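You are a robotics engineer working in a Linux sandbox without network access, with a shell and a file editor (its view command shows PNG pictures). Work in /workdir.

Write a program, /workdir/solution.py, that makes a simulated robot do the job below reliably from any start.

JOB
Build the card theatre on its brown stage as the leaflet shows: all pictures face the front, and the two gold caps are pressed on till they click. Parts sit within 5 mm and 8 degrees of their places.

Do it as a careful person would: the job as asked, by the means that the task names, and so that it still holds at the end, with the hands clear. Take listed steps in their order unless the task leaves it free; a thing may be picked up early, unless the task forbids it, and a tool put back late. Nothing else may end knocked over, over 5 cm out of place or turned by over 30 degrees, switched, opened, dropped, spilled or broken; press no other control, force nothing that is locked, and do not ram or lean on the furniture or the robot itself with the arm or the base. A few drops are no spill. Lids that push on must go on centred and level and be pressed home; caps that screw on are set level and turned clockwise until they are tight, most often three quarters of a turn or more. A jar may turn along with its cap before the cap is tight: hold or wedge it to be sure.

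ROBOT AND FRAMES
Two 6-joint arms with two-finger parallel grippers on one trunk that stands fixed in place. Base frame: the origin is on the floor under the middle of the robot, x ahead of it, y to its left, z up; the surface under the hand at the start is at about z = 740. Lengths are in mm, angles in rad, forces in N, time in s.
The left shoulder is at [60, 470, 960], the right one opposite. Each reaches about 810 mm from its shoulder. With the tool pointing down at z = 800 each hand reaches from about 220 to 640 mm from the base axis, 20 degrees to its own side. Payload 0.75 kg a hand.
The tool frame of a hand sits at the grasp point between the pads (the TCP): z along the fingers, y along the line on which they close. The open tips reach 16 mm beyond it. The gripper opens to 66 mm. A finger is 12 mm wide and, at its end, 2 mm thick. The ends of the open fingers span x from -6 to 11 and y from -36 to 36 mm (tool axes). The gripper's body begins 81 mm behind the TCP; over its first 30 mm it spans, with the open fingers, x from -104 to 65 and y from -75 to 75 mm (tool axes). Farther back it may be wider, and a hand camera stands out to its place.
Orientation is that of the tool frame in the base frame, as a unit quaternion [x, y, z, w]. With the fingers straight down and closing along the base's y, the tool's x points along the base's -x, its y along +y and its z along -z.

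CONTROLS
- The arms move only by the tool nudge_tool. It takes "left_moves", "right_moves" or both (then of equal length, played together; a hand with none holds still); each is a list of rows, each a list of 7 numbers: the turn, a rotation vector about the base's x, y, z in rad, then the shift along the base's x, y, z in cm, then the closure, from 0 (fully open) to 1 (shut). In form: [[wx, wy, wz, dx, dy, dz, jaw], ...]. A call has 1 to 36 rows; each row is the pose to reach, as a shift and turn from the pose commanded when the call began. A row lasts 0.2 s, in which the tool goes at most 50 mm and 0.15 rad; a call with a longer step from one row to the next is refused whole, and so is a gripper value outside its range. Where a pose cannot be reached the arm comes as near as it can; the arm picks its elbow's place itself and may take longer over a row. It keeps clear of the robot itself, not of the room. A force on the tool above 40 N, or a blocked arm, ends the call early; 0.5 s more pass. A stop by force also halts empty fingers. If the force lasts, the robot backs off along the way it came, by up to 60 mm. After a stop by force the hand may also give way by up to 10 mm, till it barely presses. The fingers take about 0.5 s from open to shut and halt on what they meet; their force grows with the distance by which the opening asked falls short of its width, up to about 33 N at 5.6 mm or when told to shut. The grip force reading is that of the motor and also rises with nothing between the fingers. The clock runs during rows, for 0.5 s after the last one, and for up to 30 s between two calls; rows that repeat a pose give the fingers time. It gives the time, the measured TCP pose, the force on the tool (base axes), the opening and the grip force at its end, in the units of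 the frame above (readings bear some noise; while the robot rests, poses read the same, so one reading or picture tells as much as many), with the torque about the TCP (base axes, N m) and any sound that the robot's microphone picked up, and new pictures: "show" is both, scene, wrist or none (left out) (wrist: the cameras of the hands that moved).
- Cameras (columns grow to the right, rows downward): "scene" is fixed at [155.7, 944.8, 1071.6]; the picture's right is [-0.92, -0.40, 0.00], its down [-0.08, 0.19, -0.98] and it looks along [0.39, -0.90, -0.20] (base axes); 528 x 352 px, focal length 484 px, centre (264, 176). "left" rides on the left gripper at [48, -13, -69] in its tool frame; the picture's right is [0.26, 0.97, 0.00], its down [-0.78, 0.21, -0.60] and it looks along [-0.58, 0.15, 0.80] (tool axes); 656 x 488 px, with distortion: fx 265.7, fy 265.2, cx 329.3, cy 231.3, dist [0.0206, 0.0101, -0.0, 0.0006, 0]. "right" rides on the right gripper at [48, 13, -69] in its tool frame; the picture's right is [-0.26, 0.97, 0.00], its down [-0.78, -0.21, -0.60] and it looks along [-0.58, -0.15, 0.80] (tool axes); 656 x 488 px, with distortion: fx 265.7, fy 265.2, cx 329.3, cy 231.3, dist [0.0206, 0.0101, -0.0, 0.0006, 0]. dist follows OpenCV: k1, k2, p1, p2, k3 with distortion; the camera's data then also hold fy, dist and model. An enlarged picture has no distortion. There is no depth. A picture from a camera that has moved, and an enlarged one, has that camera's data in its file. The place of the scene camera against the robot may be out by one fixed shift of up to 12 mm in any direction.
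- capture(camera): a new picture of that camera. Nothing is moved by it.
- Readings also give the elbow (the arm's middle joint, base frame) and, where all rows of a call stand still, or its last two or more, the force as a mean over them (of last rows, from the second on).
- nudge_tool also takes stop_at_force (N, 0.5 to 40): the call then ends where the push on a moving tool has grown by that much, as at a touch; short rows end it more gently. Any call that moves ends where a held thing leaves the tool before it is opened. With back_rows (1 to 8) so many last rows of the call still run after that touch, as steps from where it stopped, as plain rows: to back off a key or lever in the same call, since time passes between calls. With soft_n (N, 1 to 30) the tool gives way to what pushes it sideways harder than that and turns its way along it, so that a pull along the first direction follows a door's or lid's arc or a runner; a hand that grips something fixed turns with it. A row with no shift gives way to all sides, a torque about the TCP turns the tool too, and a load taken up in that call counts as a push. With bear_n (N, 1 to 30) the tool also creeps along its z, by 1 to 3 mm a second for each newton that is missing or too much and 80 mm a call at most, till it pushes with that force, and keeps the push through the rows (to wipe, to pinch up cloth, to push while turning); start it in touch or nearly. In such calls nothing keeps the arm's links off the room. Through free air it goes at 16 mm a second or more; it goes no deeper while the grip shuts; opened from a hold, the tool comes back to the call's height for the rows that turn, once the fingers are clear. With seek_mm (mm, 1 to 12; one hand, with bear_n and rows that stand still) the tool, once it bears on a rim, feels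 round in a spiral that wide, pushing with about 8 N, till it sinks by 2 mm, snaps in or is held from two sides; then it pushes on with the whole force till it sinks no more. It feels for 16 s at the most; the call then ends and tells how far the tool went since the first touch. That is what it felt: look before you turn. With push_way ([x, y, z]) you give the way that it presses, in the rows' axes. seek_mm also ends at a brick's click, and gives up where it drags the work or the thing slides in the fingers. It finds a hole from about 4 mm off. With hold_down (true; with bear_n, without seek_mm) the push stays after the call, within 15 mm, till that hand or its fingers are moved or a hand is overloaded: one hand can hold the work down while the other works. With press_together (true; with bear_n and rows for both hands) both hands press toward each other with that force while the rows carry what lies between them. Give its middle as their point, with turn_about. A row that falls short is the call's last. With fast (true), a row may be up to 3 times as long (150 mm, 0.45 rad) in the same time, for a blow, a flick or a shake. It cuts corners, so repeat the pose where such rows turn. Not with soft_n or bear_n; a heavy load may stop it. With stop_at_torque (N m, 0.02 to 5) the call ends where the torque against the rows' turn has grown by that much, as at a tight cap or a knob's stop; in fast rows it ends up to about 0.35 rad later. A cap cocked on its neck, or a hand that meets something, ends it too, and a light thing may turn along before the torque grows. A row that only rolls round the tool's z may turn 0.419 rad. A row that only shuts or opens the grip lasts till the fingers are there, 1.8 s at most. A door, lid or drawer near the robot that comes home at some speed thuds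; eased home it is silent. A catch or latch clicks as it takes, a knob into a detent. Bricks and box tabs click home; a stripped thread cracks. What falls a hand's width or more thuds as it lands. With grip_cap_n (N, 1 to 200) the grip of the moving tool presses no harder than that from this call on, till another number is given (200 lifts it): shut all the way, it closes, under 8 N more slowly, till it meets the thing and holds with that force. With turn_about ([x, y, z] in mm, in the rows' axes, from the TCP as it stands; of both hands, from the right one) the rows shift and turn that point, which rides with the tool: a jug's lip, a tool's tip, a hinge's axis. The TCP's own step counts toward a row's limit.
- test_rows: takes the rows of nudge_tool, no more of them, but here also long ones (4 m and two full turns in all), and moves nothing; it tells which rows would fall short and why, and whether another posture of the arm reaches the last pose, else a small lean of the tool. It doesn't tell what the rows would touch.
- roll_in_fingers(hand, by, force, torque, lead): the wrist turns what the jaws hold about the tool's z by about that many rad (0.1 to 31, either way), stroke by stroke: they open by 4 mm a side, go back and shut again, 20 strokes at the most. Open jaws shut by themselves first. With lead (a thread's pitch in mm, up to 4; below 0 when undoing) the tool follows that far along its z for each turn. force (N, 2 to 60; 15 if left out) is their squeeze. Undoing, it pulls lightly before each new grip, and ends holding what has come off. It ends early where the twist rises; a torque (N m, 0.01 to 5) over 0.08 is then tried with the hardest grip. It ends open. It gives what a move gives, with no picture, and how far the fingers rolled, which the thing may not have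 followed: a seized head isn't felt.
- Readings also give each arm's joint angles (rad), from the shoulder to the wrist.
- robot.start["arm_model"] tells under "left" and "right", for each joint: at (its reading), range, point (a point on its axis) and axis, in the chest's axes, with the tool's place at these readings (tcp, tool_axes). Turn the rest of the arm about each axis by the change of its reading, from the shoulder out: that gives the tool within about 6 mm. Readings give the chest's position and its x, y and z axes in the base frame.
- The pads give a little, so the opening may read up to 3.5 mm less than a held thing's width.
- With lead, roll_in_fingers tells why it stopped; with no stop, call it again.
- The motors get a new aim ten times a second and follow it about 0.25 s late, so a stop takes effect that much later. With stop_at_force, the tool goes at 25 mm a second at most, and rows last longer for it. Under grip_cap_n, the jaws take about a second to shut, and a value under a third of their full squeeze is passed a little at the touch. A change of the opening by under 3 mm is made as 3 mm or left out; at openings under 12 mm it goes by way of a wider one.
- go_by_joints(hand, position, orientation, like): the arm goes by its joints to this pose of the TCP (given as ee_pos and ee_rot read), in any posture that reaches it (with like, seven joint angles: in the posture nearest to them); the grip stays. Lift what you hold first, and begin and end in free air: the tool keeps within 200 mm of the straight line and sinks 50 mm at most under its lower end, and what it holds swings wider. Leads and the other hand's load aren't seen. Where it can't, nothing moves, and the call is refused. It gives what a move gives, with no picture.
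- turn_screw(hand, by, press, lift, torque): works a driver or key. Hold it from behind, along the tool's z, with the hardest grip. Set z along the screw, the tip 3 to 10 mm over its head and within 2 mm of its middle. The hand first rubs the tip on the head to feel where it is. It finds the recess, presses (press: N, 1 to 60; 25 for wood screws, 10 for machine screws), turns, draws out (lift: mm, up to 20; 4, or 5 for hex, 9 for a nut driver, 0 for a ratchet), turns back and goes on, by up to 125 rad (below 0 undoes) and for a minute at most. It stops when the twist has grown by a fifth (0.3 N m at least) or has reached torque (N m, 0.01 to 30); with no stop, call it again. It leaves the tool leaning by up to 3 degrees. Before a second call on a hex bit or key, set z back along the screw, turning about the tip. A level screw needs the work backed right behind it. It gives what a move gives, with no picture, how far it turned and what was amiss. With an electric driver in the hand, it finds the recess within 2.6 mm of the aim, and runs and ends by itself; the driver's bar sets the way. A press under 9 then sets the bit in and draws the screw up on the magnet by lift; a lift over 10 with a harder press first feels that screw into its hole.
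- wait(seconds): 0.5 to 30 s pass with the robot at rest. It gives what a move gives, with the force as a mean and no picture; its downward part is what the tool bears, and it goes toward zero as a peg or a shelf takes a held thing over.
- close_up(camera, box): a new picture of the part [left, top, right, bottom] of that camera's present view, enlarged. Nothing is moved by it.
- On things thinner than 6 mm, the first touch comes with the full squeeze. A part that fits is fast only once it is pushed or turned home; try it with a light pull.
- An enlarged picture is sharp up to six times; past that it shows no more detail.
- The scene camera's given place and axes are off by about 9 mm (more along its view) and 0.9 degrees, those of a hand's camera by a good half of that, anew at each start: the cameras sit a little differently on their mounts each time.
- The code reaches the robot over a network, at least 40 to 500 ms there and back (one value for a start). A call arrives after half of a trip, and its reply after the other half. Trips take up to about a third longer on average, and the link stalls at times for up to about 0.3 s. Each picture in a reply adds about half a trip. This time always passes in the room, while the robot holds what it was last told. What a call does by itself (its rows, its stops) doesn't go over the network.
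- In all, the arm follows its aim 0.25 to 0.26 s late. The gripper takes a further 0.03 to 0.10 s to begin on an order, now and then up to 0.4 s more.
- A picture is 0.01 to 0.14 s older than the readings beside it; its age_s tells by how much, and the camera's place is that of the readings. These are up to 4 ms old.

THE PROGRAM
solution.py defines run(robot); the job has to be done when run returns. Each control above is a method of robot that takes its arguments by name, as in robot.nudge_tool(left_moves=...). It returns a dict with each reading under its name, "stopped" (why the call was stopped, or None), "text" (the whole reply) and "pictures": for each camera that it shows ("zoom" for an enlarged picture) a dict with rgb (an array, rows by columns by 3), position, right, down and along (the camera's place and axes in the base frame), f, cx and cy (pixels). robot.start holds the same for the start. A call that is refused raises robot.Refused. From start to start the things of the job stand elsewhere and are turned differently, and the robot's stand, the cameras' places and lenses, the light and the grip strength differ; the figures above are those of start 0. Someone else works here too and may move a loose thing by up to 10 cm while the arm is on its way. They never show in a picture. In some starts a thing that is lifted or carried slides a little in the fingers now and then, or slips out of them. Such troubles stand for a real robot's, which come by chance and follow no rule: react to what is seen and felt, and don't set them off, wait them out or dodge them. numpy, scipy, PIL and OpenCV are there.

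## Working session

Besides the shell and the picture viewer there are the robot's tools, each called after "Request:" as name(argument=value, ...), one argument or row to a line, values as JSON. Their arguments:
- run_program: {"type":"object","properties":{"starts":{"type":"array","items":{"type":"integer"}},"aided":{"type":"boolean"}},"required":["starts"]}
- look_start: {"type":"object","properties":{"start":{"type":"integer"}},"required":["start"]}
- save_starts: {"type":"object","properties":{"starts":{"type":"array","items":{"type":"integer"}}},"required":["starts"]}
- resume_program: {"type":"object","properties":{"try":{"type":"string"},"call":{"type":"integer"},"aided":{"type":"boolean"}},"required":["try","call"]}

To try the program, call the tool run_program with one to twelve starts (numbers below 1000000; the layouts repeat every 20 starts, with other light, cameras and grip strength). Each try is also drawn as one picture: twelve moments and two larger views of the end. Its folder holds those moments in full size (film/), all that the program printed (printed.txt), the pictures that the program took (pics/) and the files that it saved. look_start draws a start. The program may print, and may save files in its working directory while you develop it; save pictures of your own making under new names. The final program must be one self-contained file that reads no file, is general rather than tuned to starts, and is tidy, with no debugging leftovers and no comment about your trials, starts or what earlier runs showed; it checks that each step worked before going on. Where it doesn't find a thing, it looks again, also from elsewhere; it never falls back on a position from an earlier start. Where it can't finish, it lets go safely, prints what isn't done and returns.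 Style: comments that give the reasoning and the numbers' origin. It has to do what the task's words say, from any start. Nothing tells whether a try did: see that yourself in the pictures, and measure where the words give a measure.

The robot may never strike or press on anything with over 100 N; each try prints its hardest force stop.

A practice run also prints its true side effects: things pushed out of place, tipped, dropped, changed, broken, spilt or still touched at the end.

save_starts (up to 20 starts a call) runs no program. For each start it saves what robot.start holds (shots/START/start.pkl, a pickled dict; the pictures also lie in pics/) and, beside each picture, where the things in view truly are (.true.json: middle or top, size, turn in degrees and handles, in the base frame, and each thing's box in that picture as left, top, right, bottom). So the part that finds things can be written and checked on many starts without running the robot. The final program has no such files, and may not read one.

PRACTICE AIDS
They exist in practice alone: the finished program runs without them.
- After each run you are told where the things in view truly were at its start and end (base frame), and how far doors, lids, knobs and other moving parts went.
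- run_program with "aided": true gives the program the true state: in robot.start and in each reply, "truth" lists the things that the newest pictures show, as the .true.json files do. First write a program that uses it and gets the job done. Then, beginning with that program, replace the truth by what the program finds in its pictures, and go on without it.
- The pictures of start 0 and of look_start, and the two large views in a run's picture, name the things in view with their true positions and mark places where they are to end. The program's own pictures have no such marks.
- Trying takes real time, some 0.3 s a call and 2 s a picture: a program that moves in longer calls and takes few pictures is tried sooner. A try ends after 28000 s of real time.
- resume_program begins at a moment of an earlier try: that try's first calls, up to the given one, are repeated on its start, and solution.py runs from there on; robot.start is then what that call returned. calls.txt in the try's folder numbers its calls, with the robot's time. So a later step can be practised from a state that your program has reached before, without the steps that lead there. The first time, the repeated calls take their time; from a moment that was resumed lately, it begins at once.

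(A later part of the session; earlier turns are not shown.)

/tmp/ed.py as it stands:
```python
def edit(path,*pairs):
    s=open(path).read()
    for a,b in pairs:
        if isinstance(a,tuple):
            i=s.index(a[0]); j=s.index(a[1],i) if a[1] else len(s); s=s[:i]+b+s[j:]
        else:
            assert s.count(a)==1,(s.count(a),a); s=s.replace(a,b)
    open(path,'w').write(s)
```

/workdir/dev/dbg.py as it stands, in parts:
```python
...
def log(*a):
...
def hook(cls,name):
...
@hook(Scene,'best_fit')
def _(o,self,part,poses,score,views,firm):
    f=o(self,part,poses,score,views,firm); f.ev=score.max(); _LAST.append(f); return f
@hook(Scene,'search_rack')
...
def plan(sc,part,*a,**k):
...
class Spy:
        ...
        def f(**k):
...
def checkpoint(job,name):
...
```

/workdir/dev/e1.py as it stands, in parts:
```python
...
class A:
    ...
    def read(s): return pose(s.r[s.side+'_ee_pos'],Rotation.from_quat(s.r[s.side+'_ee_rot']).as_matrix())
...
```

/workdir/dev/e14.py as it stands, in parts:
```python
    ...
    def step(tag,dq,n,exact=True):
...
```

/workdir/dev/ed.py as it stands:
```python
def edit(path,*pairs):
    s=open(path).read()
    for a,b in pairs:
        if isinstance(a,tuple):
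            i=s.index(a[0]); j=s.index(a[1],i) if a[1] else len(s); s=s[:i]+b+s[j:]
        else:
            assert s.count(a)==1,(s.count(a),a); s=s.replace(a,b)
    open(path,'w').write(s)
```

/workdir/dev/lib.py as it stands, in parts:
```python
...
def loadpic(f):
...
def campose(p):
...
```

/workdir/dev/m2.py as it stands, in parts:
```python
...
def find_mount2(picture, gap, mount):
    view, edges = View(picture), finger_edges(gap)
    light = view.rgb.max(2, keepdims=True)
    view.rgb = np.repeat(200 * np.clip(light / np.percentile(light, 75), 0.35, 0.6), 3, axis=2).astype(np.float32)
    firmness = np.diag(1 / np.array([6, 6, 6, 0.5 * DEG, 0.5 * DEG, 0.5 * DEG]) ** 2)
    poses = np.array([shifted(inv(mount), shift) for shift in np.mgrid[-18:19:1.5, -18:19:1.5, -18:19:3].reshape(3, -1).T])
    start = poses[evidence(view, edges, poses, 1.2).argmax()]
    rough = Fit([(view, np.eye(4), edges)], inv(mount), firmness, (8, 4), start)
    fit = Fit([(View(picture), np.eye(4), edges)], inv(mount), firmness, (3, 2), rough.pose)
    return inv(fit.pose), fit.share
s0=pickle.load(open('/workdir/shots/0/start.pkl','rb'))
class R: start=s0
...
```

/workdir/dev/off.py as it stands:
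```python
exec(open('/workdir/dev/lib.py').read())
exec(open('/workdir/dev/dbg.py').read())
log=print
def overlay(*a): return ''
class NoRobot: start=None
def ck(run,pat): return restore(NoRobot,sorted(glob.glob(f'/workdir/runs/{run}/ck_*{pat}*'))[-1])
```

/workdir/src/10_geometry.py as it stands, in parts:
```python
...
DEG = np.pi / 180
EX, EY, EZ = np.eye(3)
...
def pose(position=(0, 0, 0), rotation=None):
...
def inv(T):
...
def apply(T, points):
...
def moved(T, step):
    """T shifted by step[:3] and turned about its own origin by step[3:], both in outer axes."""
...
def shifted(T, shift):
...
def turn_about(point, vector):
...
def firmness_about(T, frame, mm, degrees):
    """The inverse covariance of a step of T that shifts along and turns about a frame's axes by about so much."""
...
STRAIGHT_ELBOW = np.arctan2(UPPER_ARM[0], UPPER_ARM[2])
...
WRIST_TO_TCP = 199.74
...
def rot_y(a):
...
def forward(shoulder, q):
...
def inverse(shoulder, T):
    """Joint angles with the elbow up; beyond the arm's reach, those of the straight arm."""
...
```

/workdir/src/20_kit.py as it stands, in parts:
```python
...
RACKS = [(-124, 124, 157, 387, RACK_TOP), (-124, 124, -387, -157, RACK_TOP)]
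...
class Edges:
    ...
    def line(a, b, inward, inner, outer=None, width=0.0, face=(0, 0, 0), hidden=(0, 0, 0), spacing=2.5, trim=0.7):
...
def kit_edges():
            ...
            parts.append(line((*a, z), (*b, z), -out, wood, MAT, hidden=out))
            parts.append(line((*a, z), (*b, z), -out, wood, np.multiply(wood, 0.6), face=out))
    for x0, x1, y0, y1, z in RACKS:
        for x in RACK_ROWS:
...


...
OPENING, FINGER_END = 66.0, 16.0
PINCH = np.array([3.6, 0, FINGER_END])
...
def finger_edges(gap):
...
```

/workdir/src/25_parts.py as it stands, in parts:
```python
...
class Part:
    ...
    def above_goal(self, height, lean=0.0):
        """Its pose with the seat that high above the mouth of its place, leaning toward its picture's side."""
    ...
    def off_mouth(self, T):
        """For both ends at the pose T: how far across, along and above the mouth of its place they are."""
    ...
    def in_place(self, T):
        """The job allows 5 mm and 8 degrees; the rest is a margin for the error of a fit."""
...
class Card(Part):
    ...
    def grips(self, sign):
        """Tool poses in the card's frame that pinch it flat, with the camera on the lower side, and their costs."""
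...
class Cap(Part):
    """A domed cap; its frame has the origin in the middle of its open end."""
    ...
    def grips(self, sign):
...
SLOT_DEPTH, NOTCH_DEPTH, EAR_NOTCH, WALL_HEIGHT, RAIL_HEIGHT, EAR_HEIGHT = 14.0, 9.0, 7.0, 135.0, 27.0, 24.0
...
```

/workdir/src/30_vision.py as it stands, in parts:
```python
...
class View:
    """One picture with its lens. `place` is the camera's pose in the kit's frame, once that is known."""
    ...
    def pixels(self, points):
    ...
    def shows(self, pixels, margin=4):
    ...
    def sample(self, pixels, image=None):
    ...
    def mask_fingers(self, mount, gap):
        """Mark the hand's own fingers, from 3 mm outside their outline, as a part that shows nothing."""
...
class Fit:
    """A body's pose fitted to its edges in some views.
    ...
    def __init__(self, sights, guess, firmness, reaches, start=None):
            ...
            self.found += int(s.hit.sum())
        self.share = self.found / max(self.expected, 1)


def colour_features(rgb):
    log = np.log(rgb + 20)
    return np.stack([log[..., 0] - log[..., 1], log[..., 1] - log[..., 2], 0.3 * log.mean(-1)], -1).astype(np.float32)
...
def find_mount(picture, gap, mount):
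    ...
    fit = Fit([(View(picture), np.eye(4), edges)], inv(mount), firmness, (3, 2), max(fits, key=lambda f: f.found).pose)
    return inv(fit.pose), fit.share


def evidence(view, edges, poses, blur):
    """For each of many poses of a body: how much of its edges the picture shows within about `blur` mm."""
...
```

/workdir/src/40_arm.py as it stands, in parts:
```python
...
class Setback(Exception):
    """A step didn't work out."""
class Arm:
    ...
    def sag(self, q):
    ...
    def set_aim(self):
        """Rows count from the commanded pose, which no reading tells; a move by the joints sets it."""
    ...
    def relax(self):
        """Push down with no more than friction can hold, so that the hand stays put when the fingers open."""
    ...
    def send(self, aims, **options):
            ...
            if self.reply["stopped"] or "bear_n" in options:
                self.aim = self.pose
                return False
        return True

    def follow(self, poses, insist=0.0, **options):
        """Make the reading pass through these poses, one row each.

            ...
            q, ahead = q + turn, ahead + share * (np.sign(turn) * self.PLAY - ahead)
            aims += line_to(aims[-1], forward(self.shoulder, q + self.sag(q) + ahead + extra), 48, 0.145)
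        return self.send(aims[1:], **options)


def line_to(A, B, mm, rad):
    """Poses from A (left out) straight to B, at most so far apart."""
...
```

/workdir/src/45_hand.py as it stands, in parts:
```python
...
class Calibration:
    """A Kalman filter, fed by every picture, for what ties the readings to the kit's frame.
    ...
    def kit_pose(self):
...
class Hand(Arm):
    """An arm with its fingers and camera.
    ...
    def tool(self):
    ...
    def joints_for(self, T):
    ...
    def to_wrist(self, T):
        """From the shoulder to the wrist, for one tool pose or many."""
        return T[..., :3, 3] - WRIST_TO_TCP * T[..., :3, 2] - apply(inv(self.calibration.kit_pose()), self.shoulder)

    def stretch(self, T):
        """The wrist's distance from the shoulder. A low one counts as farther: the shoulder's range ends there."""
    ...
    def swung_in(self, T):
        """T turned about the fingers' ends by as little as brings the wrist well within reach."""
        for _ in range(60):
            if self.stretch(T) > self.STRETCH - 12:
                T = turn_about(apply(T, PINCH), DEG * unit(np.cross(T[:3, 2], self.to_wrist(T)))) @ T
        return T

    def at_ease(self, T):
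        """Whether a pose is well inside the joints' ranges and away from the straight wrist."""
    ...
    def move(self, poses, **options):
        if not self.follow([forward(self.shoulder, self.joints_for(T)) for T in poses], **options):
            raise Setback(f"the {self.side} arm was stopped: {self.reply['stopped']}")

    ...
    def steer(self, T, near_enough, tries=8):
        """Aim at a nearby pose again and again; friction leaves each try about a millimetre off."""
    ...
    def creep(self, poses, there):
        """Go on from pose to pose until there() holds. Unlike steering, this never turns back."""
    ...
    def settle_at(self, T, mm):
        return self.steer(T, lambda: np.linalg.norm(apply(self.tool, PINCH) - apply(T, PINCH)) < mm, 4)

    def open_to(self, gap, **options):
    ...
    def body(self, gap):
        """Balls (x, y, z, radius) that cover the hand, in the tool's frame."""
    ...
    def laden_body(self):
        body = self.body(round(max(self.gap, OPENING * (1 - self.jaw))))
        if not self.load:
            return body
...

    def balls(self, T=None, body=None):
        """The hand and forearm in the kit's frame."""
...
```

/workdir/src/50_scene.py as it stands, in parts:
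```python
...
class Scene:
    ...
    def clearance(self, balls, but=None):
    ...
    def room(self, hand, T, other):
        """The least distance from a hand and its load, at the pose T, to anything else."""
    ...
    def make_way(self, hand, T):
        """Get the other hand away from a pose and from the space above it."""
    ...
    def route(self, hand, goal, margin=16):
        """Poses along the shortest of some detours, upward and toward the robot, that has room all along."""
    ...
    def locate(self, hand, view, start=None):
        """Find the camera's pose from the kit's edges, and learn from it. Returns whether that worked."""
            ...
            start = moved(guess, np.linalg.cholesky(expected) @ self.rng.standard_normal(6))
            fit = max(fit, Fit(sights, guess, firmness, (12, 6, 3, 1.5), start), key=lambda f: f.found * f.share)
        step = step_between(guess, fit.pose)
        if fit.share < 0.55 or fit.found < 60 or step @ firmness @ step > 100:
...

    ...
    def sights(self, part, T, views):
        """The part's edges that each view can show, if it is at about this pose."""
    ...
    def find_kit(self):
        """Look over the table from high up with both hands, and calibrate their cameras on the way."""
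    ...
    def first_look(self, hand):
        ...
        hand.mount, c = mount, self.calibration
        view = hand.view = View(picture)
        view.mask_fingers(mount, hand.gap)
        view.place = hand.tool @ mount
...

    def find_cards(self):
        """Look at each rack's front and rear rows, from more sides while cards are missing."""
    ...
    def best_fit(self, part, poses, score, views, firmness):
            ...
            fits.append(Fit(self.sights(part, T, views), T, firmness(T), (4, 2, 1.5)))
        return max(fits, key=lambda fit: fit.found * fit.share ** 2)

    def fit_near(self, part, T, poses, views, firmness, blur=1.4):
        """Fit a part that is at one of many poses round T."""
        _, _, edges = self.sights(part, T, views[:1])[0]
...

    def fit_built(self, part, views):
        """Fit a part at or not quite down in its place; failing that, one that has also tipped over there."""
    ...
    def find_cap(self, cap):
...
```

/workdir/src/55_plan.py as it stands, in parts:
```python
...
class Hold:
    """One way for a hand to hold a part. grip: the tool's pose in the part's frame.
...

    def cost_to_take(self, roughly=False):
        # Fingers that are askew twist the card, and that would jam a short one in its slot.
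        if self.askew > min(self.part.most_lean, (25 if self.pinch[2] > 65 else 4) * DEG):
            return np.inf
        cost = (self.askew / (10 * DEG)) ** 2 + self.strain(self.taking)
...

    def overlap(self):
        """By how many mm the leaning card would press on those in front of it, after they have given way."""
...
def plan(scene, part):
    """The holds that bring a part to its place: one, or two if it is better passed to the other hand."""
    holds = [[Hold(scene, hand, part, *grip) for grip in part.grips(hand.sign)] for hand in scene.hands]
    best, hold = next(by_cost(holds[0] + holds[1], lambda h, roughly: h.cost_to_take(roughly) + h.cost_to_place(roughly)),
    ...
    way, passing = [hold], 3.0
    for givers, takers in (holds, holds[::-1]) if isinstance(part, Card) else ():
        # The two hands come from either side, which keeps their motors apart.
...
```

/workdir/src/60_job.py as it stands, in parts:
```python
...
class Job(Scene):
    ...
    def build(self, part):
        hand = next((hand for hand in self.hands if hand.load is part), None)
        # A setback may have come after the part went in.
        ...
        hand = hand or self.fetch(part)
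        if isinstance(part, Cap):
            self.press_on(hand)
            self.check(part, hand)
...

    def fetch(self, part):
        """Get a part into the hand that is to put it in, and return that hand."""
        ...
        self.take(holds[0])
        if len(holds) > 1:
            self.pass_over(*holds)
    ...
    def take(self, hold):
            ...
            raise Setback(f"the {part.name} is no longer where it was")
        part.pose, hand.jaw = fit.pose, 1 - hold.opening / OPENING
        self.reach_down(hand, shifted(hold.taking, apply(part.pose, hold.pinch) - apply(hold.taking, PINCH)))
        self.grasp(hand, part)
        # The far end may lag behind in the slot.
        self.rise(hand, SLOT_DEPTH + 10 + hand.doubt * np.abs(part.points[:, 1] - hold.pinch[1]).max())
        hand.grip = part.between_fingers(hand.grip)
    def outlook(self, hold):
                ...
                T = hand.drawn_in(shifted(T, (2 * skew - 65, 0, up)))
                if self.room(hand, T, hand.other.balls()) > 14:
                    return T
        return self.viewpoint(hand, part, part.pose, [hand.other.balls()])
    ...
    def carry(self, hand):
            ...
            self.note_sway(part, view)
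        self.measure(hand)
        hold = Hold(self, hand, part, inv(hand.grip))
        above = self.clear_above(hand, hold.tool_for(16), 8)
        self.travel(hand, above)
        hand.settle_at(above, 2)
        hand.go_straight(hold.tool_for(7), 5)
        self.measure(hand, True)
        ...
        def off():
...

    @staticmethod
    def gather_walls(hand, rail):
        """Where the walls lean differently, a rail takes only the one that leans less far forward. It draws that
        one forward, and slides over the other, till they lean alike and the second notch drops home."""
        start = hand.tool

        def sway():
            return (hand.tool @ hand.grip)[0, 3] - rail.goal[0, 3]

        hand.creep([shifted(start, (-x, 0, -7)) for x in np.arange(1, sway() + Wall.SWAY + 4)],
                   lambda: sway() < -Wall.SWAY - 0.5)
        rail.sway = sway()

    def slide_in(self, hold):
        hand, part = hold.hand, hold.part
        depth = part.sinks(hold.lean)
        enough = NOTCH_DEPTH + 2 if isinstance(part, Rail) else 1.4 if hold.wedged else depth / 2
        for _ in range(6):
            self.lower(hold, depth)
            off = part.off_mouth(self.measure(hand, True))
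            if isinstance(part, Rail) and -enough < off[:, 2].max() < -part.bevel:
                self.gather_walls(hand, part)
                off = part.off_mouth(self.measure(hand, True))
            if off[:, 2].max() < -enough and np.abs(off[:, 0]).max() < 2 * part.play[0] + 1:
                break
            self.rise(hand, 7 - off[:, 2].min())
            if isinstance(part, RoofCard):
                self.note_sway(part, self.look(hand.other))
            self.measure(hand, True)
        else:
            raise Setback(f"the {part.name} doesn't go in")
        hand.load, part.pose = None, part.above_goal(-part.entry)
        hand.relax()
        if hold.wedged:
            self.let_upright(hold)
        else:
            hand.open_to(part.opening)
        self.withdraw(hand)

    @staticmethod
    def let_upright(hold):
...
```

```bash
cd /workdir && cat > dev/m3.py <<'E'
exec(open('/workdir/dev/off.py').read())
ims=[]
for run in ('042_start3','042_start16','042_start11'):
    job=ck(run,'right_cap')
    for h,rack in zip(job.hands,RACKS):
        fs_=sorted(glob.glob(f'/workdir/runs/{run}/pics/0[0-2][0-9]_{h.side}.png')); f=fs_[2 if '000_' in fs_[0] else 1]
        p=loadpic(f); v=View(p); v.mask_fingers(h.mount,66); v.hand=h
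        s0=pickle.load(open('/workdir/shots/0/start.pkl','rb'))
        class R: start=pickle.load(open(f'/workdir/shots/{run[9:]}/start.pkl','rb'))
        nom=Hand(R,h.side,Calibration()).mount
        h.q=inverse(h.shoulder,campose(p)@inv(nom)); h.rest*=0; v.place=h.tool@h.mount
        job.locate(h,v)
        Y,Z=np.meshgrid(np.arange(rack[2]+10,rack[3]-10,1.0),np.arange(24,10,-.5))
        at=v.pixels(np.stack([0*Y+rack[0],Y,Z],-1)); c=v.sample(at).mean(2); ok=v.shows(at).all(0)
        print(np.round(-np.diff(c[:,ok].mean(1))).astype(int))
print(np.arange(24,10.5,-.5)-.25)
E
python3 dev/m3.py
```

```text
      loc l OK f266 n1 757 0.87 [-0.2 -0.1  0.   0.  -0.1  0. ] 
[0 0 0 0 0 0 1 1 2 2 3 2 2 1 1 2 4 5 7 7 6 4 2 1 0 0 0]
      loc r OK f266 n1 542 0.77 [ 0.1  0.5 -0.4 -0.1  0.1 -0.1] 
[0 0 0 0 1 1 1 2 2 3 2 2 2 2 2 4 5 6 7 6 5 3 2 1 0 0 0]
      loc l OK f266 n1 460 0.78 [-0.4 -0.1 -0.2  0.  -0.   0.1] 
[0 0 0 0 0 0 0 1 2 2 3 2 2 2 2 3 5 6 7 7 6 4 2 1 0 0 0]
      loc r OK f266 n1 412 0.73 [-0.2  0.6 -0.  -0.1  0.   0.1] 
[0 0 0 0 0 1 1 2 2 3 3 2 2 3 3 4 5 5 6 5 4 3 2 1 1 0 0]
      loc l OK f266 n1 667 0.87 [-0.5 -0.  -0.5 -0.   0.   0.1] 
[0 0 0 0 0 0 1 1 2 2 3 2 2 2 2 3 5 6 7 7 6 4 3 1 0 0 0]
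      loc r OK f266 n1 697 0.81 [-0.1  0.  -0.3 -0.  -0.1 -0.1] 
[0 0 0 0 1 1 1 2 2 3 3 3 3 3 3 4 5 6 6 6 5 4 2 2 1 1 1]
[23.8 23.2 22.8 22.2 21.8 21.2 20.8 20.2 19.8 19.2 18.8 18.2 17.8 17.2 16.8 16.2 15.8 15.2 14.8 14.2 13.8 13.2 12.8 12.2 11.8 11.2 10.8]
```

```bash
cd /workdir && cp -r src /tmp/src_c8 && python3 - <<'E'
exec(open('/workdir/dev/ed.py').read())
edit('src/30_vision.py',(('''    view = View(picture)
    view.rgb = np.repeat(2''','''    return inv(fit.pose), fit.share'''),'''    view, edges = View(picture), finger_edges(gap)
    # A finger's lit faces have up to 0.4 of the table's brightness, the mat has 0.6: this leaves the outline alone.
    light = view.rgb.max(2, keepdims=True)
    view.rgb = np.repeat(200 * np.clip(light / np.percentile(light, 75), 0.35, 0.6), 3, axis=2).astype(np.float32)
    shifts = np.mgrid[-18:19:1.5, -18:19:1.5, -18:19:3].reshape(3, -1).T
    poses = np.array([shifted(inv(mount), shift) for shift in shifts])
    firmness = np.diag(1 / np.array([6, 6, 6, 0.5 * DEG, 0.5 * DEG, 0.5 * DEG]) ** 2)
    fit = Fit([(view, np.eye(4), edges)], inv(mount), firmness, (8, 4), poses[evidence(view, edges, poses, 1.2).argmax()])
    fit = Fit([(View(picture), np.eye(4), edges)], inv(mount), firmness, (3, 2), fit.pose)
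'''))
edit('src/20_kit.py',('''            parts.append(line((*a, z), (*b, z), -out, wood, np.multiply(wood, 0.6), face=out))
''','''            # A rack's front is bevelled, and the bevel is nearly as light as the top.
            brink = z - 3.4 * abs(out[0]) * (block in RACKS)
            parts.append(line((*a, brink), (*b, brink), -out, wood, np.multiply(wood, 0.6), face=out))
'''))
edit('src/40_arm.py',('''                self.aim = self.pose
                return False
''','''                self.aim = self.pose
                return False
            if "out of reach" in self.reply["text"]:
                self.set_aim()
                return False
'''),('''            aims += line_to(aims[-1], forward(self.shoulder, q + self.sag(q) + ahead + extra), 48, 0.145)
''','''            # A nearly straight arm overshoots unless a row changes the elbow's bend by less than a quarter.
            mm = np.clip(40 * (q[2] - STRAIGHT_ELBOW) ** 2, 6, 48)
            aims += line_to(aims[-1], forward(self.shoulder, q + self.sag(q) + ahead + extra), mm, 0.145)
'''))
edit('src/45_hand.py',('''        return T[..., :3, 3] - WRIST_TO_TCP * T[..., :3, 2] - apply(inv(self.calibration.kit_pose()), self.shoulder)
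''','''        wrist = inv(moved(np.eye(4), self.calibration.state[self.own][6:])) @ (0, 0, -WRIST_TO_TCP, 1)
        return (T @ wrist)[..., :3] - apply(inv(self.calibration.kit_pose()), self.shoulder)
'''),('''        """T turned about the fingers' ends by as little as brings the wrist well within reach."""
''','''        """T turned about the fingers' ends by as little as brings the wrist well within its reach and its range."""
'''),('''self.to_wrist(T)))) @ T
        return T
''','''self.to_wrist(T)))) @ T
        roll = np.unwrap([self.q[5], self.joints_for(T)[5]])[1]
        return T @ turn_about(PINCH, (np.clip(roll, -2.95, 2.95) - roll) * EZ)
'''),('''            raise Setback(f"the {self.side} arm was stopped: {self.reply['stopped']}")''','''            raise Setback(f"the {self.side} arm was stopped")'''),
('''        return self.steer(T, lambda: np.linalg.norm(apply(self.tool, PINCH) - apply(T, PINCH)) < mm, 4)
''','''        """Make up for friction at the end of a move. What is left of over 9 mm isn't due to friction."""
        def off():
            return np.linalg.norm(apply(self.tool, PINCH) - apply(T, PINCH))

        if off() > 9:
            raise Setback(f"something is in the {self.side} hand's way")
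        self.steer(T, lambda: off() < mm, 4)
'''),('''        body = self.body(round(max(self.gap, OPENING * (1 - self.jaw))))
''','''        body = np.concatenate([self.body(gap) for gap in {round(self.gap), round(OPENING * (1 - self.jaw))}])
'''))
edit('src/50_scene.py',('''            fit = max(fit, Fit(sights, guess, firmness, (12, 6, 3, 1.5), start), key=lambda f: f.found * f.share)
''','''            other = Fit(sights, guess, firmness, (12, 6, 3, 1.5), start)
            fit = other if other.found * other.share > 1.25 * fit.found * fit.share else fit
'''),(('''    @staticmethod
    def in_slot''','''    def fit_built'''),'''    @staticmethod
    def in_slot(T, mm=0.3):
        return firmness_about(T, T @ pose(6 * EZ), (mm, 2, mm), (0.3, 1.5, 0.3))

    def best_fit(self, part, poses, score, views, firmness, expected=()):
        """Fit from the few likeliest of many poses; waves and flags repeat, so the likeliest may be wrong."""
        starts, score = [], score.copy()
        corners = np.array([(0, part.radius, 0, 1), (0, -part.radius, 2 * part.middle[2], 1)]).T
        while len(starts) < 4 and score.max() > -1:
            starts.append(poses[score.argmax()])
            score[np.linalg.norm((poses - starts[-1]) @ corners, axis=1).max(1) < 6] = -1
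        return max((Fit(self.sights(part, T, views), T, firmness(T), (4, 2, 1.5)) for T in [*expected, *starts]),
                   key=Fit.worth)

    def fit_near(self, part, T, poses, views, firmness, blur=1.4):
        """Fit a part that is at T or at one of many poses round it."""
        _, _, edges = self.sights(part, T, views[:1])[0]
        poses = np.array(poses)
        score = evidence(views[0], edges, poses, blur) if len(edges.point) else np.zeros(len(poses))
        return self.best_fit(part, poses, score, views, firmness, [T])

    def fit_standing(self, card, T, views):
        """Fit a card in its slot; failing that, allow for a camera whose place is out by some mm."""
        leans = self.SLOT_LEANS + np.arctan2(T[2, 0], T[2, 2])
        poses = [T @ turn_about(6 * EZ, lean * EY) for lean in leans]
        fit = self.fit_near(card, T, poses, views, self.in_slot)
        if fit.share > 0.75 or card.built:
            return fit
        poses = [shifted(P, shift) for P in poses for shift in np.mgrid[-4:5:2, -6:7:2, -4:5:2].reshape(3, -1).T]
        return max(fit, self.fit_near(card, T, poses, views, lambda P: self.in_slot(P, 1.5)), key=Fit.worth)

'''),('''                break
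        return max(fits, key=lambda fit: fit.found * fit.share ** 2)

    def fit_held''','''                break
        return max(fits, key=Fit.worth)

    def fit_held'''),('''        return max(fits, key=lambda fit: fit.found * fit.share ** 2)''','''        return max(fits, key=Fit.worth)'''))
edit('src/30_vision.py',('''        self.share = self.found / max(self.expected, 1)
''','''        self.share = self.found / max(self.expected, 1)

    def worth(self):
        return self.found * self.share ** 2
'''))
edit('src/55_plan.py',('''    def cost_to_take(self, roughly=False):
''','''    def cost_to_take(self, roughly=False):
        if self.hand.load or self.hand.other.load:
            return 0 if self.hand.load else np.inf
'''),(('''    holds = [[Hold(scene''','''    for givers, takers in'''),'''    holds = [[Hold(scene, hand, part, *grip) for grip in ([[inv(hand.grip)]] if hand.load else part.grips(hand.sign))]
             for hand in scene.hands]
    # However poor the hold that a hand has got already, it is better than none.
    held = next(((30, some[0]) for some in holds if some[0].hand.load), (np.inf, None))
    best, hold = next(by_cost(holds[0] + holds[1], Hold.cost_of_both), held)
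    way, passing = [hold], 3.0
'''),('''    def overlap(self):''','''    def cost_of_both(self, roughly=False):
        return self.cost_to_take(roughly) + self.cost_to_place(roughly)

    def overlap(self):'''))
edit('src/60_job.py',(('''        hand = next((hand for hand in self.hands if hand.load is part)''','''        if isinstance(part, Cap):
            self.press_on'''),'''        if not any(hand.load for hand in self.hands):
            # A setback may have come after the part went in.
            if part.pose is not None and part.in_place(part.pose):
                return self.check(part, min(self.hands, key=lambda hand: hand.stretch(part.goal)))
            self.find(part)
        hand = self.fetch(part)
'''),(('''    def fetch(self, part):''','''        if len(holds) > 1:'''),'''    def find(self, part):
        if isinstance(part, Cap):
            self.find_cap(part)
        elif part.pose is None:
            self.find_cards()
        if part.pose is None:
            raise Setback(f"the {part.name} isn't to be seen")

    def fetch(self, part):
        """Get a part into the hand that is to put it in, and return that hand."""
        holds = plan(self, part)
        if not holds[0].hand.load:
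            self.take(holds[0])
'''),('''        part.pose, hand.jaw = fit.pose, 1 - hold.opening / OPENING
''','''        part.pose = fit.pose
        hand.open_to(hold.opening)
'''),('''        # The far end may lag behind in the slot.
        self.rise(hand, SLOT_DEPTH + 10 + hand.doubt''','''        # Drawn from right above its slot, a card can't jam there. Its far end may lag behind.
        over_slot = np.clip(part.pose[0, 3] - apply(hand.tool, PINCH)[0], -4, 4)
        hand.move([shifted(hand.tool, (over_slot, 0, up)) for up in np.linspace(2, SLOT_DEPTH, 4)])
        self.rise(hand, 10 + hand.doubt'''),('''                if self.room(hand, T, hand.other.balls()) > 14:
''','''                if min(self.room(hand, T, hand.other.balls()), self.clearance(hand.balls(T, hand.body(20)))) > 14:
'''),('''        self.measure(hand)
        hold = Hold(self, hand, part, inv(hand.grip))
''','''        self.measure(hand)
        planned, hold = hold, Hold(self, hand, part, inv(hand.grip))
        # The other hand has left 40 mm of room for the hold that was planned.
        if np.linalg.norm(hand.to_wrist(hold.placing) - hand.to_wrist(planned.placing)) > 28:
            raise Setback(f"the {part.name} has turned in the fingers")
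'''),('''        hand.load, part.pose = None, part.above_goal(-part.entry)
        hand.relax()
        if hold.wedged:
            self.let_upright(hold)
''','''        hand.relax()
        # That may have let a wedged card's foot rise out of the slot's mouth.
        hand.creep([shifted(hold.tool_for(-down), -0.7 * EX) for down in (2.5, 4, 5.5)],
                   lambda: part.off_mouth(hand.tool @ hand.grip)[:, 2].max() < -1.2)
        hand.load, part.pose = None, part.above_goal(-part.entry)
        if hold.wedged:
            self.let_upright(hold)
'''))
E
grep -n "settle_at" src/*.py | cut -c1-120; cat dev/e19.py | head -30; sed -i 's/def _(o,self,part,poses,score,views,firm):/def _(o,self,part,poses,score,views,firm,*a):/; s/f=o(self,part,poses,score,views,firm); f.ev/f=o(self,part,poses,score,views,firm,*a); f.ev/' dev/dbg.py
cat > dev/m4.py <<'E'
exec(open('/workdir/dev/off.py').read())
job=ck('042_start2','duck'); part=job.parts[6]; hold=plan(job,part)[0]; h=hold.hand; h.jaw=0
T=job.outlook(hold); print(h.side,h.tool[:3,3],h.q,T[:3,3],h.joints_for(T),job.room(h,T,h.other.balls()),h.other.tool[:3,3],part.pose[:3,3],h.to_wrist(T))
print(len(job.route(h,T)))
for P in line_to(shifted(h.tool,45*EZ),shifted(T,(h.tool[2,3]+45-T[2,3])*EZ),30,.15)+line_to(shifted(T,(h.tool[2,3]+45-T[2,3])*EZ),T,20,1): print(P[:3,3],h.joints_for(P),job.room(h,P,h.other.balls()))
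E
python3 dev/m4.py
```

```text
src/45_hand.py:118:    def settle_at(self, T, mm):
src/60_job.py:92:        hand.settle_at(above, 2)
src/60_job.py:94:        hand.settle_at(T, 1)
src/60_job.py:119:        taker.settle_at(giver.tool @ giver.grip @ taking.grip @ back, 2)
src/60_job.py:121:        taker.settle_at(giver.tool @ giver.grip @ taking.grip, 1)
src/60_job.py:181:        hand.settle_at(above, 2)
src/60_job.py:343:                hand.settle_at(shifted(hand.tool, -sway * EX), 0.6)
@hook(Job,'slide_in')
def _(o,self,hold):
    log('VARIANT',0,hold.part.name,f'L{hold.lean/DEG:.0f}'); o(self,hold)
def run(robot):
    TRUTH[0]=True
    job=Job(Spy(robot)); job.find_kit(); job.find_cards(); log([p.name for p in job.parts if p.pose is None])
    go(job,job.parts)
== duck l t40 (2,33) a0 L30 > r t56 (-8,50) a14 L8 c281 t0 real1
left [-27.   19.9 106.3] [-0.8  1.   0.9 -0.3  0.4  0.3] [-143.7  236.9  106.1] [-0.6  0.3  2.1 -2.2  0.2  2.9] 51.8892416167116 [  5.8 -39.3  88.8] [-110.4  207.1    4. ] [ 291.6 -188.7   33.6]
0
[-40.   44.  151.3] [-0.7  0.8  1.1 -0.3  0.4  0.4] 52.4604420369114
[-52.9  68.2 151.3] [-0.7  0.7  1.2 -0.4  0.3  0.5] 80.18165716562719
[-65.9  92.3 151.3] [-0.7  0.6  1.4 -0.5  0.3  0.7] 94.92000446079386
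[-78.9 116.4 151.3] [-0.7  0.6  1.5 -0.6  0.2  0.9] 85.72510973680117
[-91.8 140.5 151.3] [-0.7  0.5  1.7 -0.8  0.2  1.2] -99
[-104.8  164.6  151.3] [-0.7  0.4  1.8 -1.   0.2  1.5] -99
[-117.8  188.7  151.3] [-0.6  0.3  1.9 -1.2  0.2  1.7] -99
[-130.7  212.8  151.3] [-0.6  0.3  2.  -1.4  0.2  2. ] -99
[-143.7  236.9  151.3] [-0.6  0.2  2.1 -1.5  0.2  2.2] -99
[-143.7  236.9  136.3] [-0.6  0.3  2.1 -1.7  0.2  2.5] -99
[-143.7  236.9  121.2] [-0.6  0.3  2.1 -2.   0.2  2.7] 64.51029254052135
[-143.7  236.9  106.1] [-0.6  0.3  2.1 -2.2  0.2  2.9] 51.889241616711615
```

```bash
cd /workdir && python3 - <<'E'
exec(open('/workdir/dev/ed.py').read())
edit('src/60_job.py',('''                if min(self.room(hand, T, hand.other.balls()), self.clearance(hand.balls(T, hand.body(20)))) > 14:
''','''                room = min(self.room(hand, T, hand.other.balls()), self.clearance(hand.balls(T, hand.body(20))))
                if room > 14 and hand.joints_for(T)[4] > 0.4:
'''))
open('src/60_job.py','a').write('''
    def lay_down(self, hand):
        """Set a part that can't be built in on the free mat before the stage, a card leaning so that it lies down."""
        part = hand.load
        T = pose((-105, 0, 2), rot_y(-30 * DEG * isinstance(part, Card))) @ inv(hand.grip)
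        self.make_way(hand, T)
        self.reach_down(hand, T)
        hand.open_to(Cap.opening)
        hand.load = None
        self.withdraw(hand)

    def finish(self):
        """Leave nothing in the hands, and take them away from the work."""
        for hand in self.hands:
            try:
                if hand.load:
                    self.persist(self.lay_down, hand)
                self.persist(self.stand_aside, hand)
            except (Setback, self.robot.Refused) as trouble:
                print(f"The {hand.side} hand isn't clear of the work: {trouble}.")


def run(robot):
    job = Job(robot)
    try:
        job.find_kit()
        job.persist(job.find_cards)
        for part in job.parts:
            job.persist(job.build, part)
        job.persist(job.straighten_roof)
        print("The theatre is built.")
    except (Setback, robot.Refused) as trouble:
        # Later steps would cover the missing part, so the work ends here.
        missing = [part.name for part in job.parts if not part.built]
        print(f"Stopped, because {trouble}. Not done: {', '.join(missing) or 'straightening the roof'}.")
        with contextlib.suppress(robot.Refused):
            job.recover()
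    job.finish()
''')
E
cat > dev/e20.py <<'E'
_run0=run
@hook(Job,'persist')
def _(o,self,step,*a):
    if a and isinstance(a[0],Part): checkpoint(self,a[0].name)
    elif step.__name__=='straighten_roof': checkpoint(self,'roof')
    o(self,step,*a)
    if step.__name__=='straighten_roof': log('DONE')
def run(robot):
    try: _run0(Spy(robot))
    except Exception: log(traceback.format_exc()[-700:])
E
cat dev/build.sh; dev/build.sh && python3 dev/p2.py 'ALL[:7]' 2>&1 | cut -c1-260 | tail -22
```

```text
#!/bin/bash
# dev/build.sh [extra.py ...]: src modules + extra files -> solution.py
cd /workdir && cat src/*.py "$@" > solution.py && python3 -m py_compile solution.py && rm -rf __pycache__ && wc -l solution.py
2038 solution.py
(550, 85) rig:l lef:l blu:l tea:l boa:r>lL6 fro:rL12 duc:l lef:l rig:la10 aut:rL18 blo:l bac:la6L3 arc:ra4 rig:r lef:l pur:l cre:rL7[36deg 260mm 1.0]
(450, -115) rig:r lef:r blu:l tea:r boa:r fro:r duc:r lef:r rig:r aut:r blo:l bac:lL2 arc:r rig:r lef:l pur:l[36deg 260mm 1.0] cre:r
(600, -65) rig:r lef:r blu:l>r tea:rL19 boa:rL21 fro:rL2 duc:l>rL6 lef:lL23 rig:rL9 aut:rL12 blo:l>rL25 bac:l>ra17L14 arc:ra17 rig:r lef:l pur:l>ra4L11 cre:ra3L3
(600, 35) rig:l lef:l blu:lL6 tea:r>lL22 boa:r>lL32 fro:rL17 duc:lL7 lef:lL13 rig:rL21 aut:rL23 blo:lL16 bac:la18L16[21deg 223mm 1.0] arc:ra16 rig:r lef:l pur:la4L19 cre:r>la4L2
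(500, -115) rig:r lef:r blu:lL10 tea:r boa:r fro:r duc:r lef:r rig:r aut:r blo:lL10 bac:lL8[22deg 212mm 1.0] arc:r rig:r lef:l pur:l>r cre:r
(500, -15) rig:r lef:l blu:l tea:rL1 boa:rL2 fro:r duc:l lef:l rig:r aut:r blo:l bac:lL2 arc:r rig:r lef:l pur:l cre:r
(450, -65) rig:r lef:r blu:l tea:r boa:r fro:r duc:l lef:r rig:r aut:r blo:l bac:l arc:r rig:r lef:l pur:l cre:r
```

```bash
cd /workdir && dev/build.sh dev/dbg.py dev/trace.py dev/e20.py
```

```text
2192 solution.py
```

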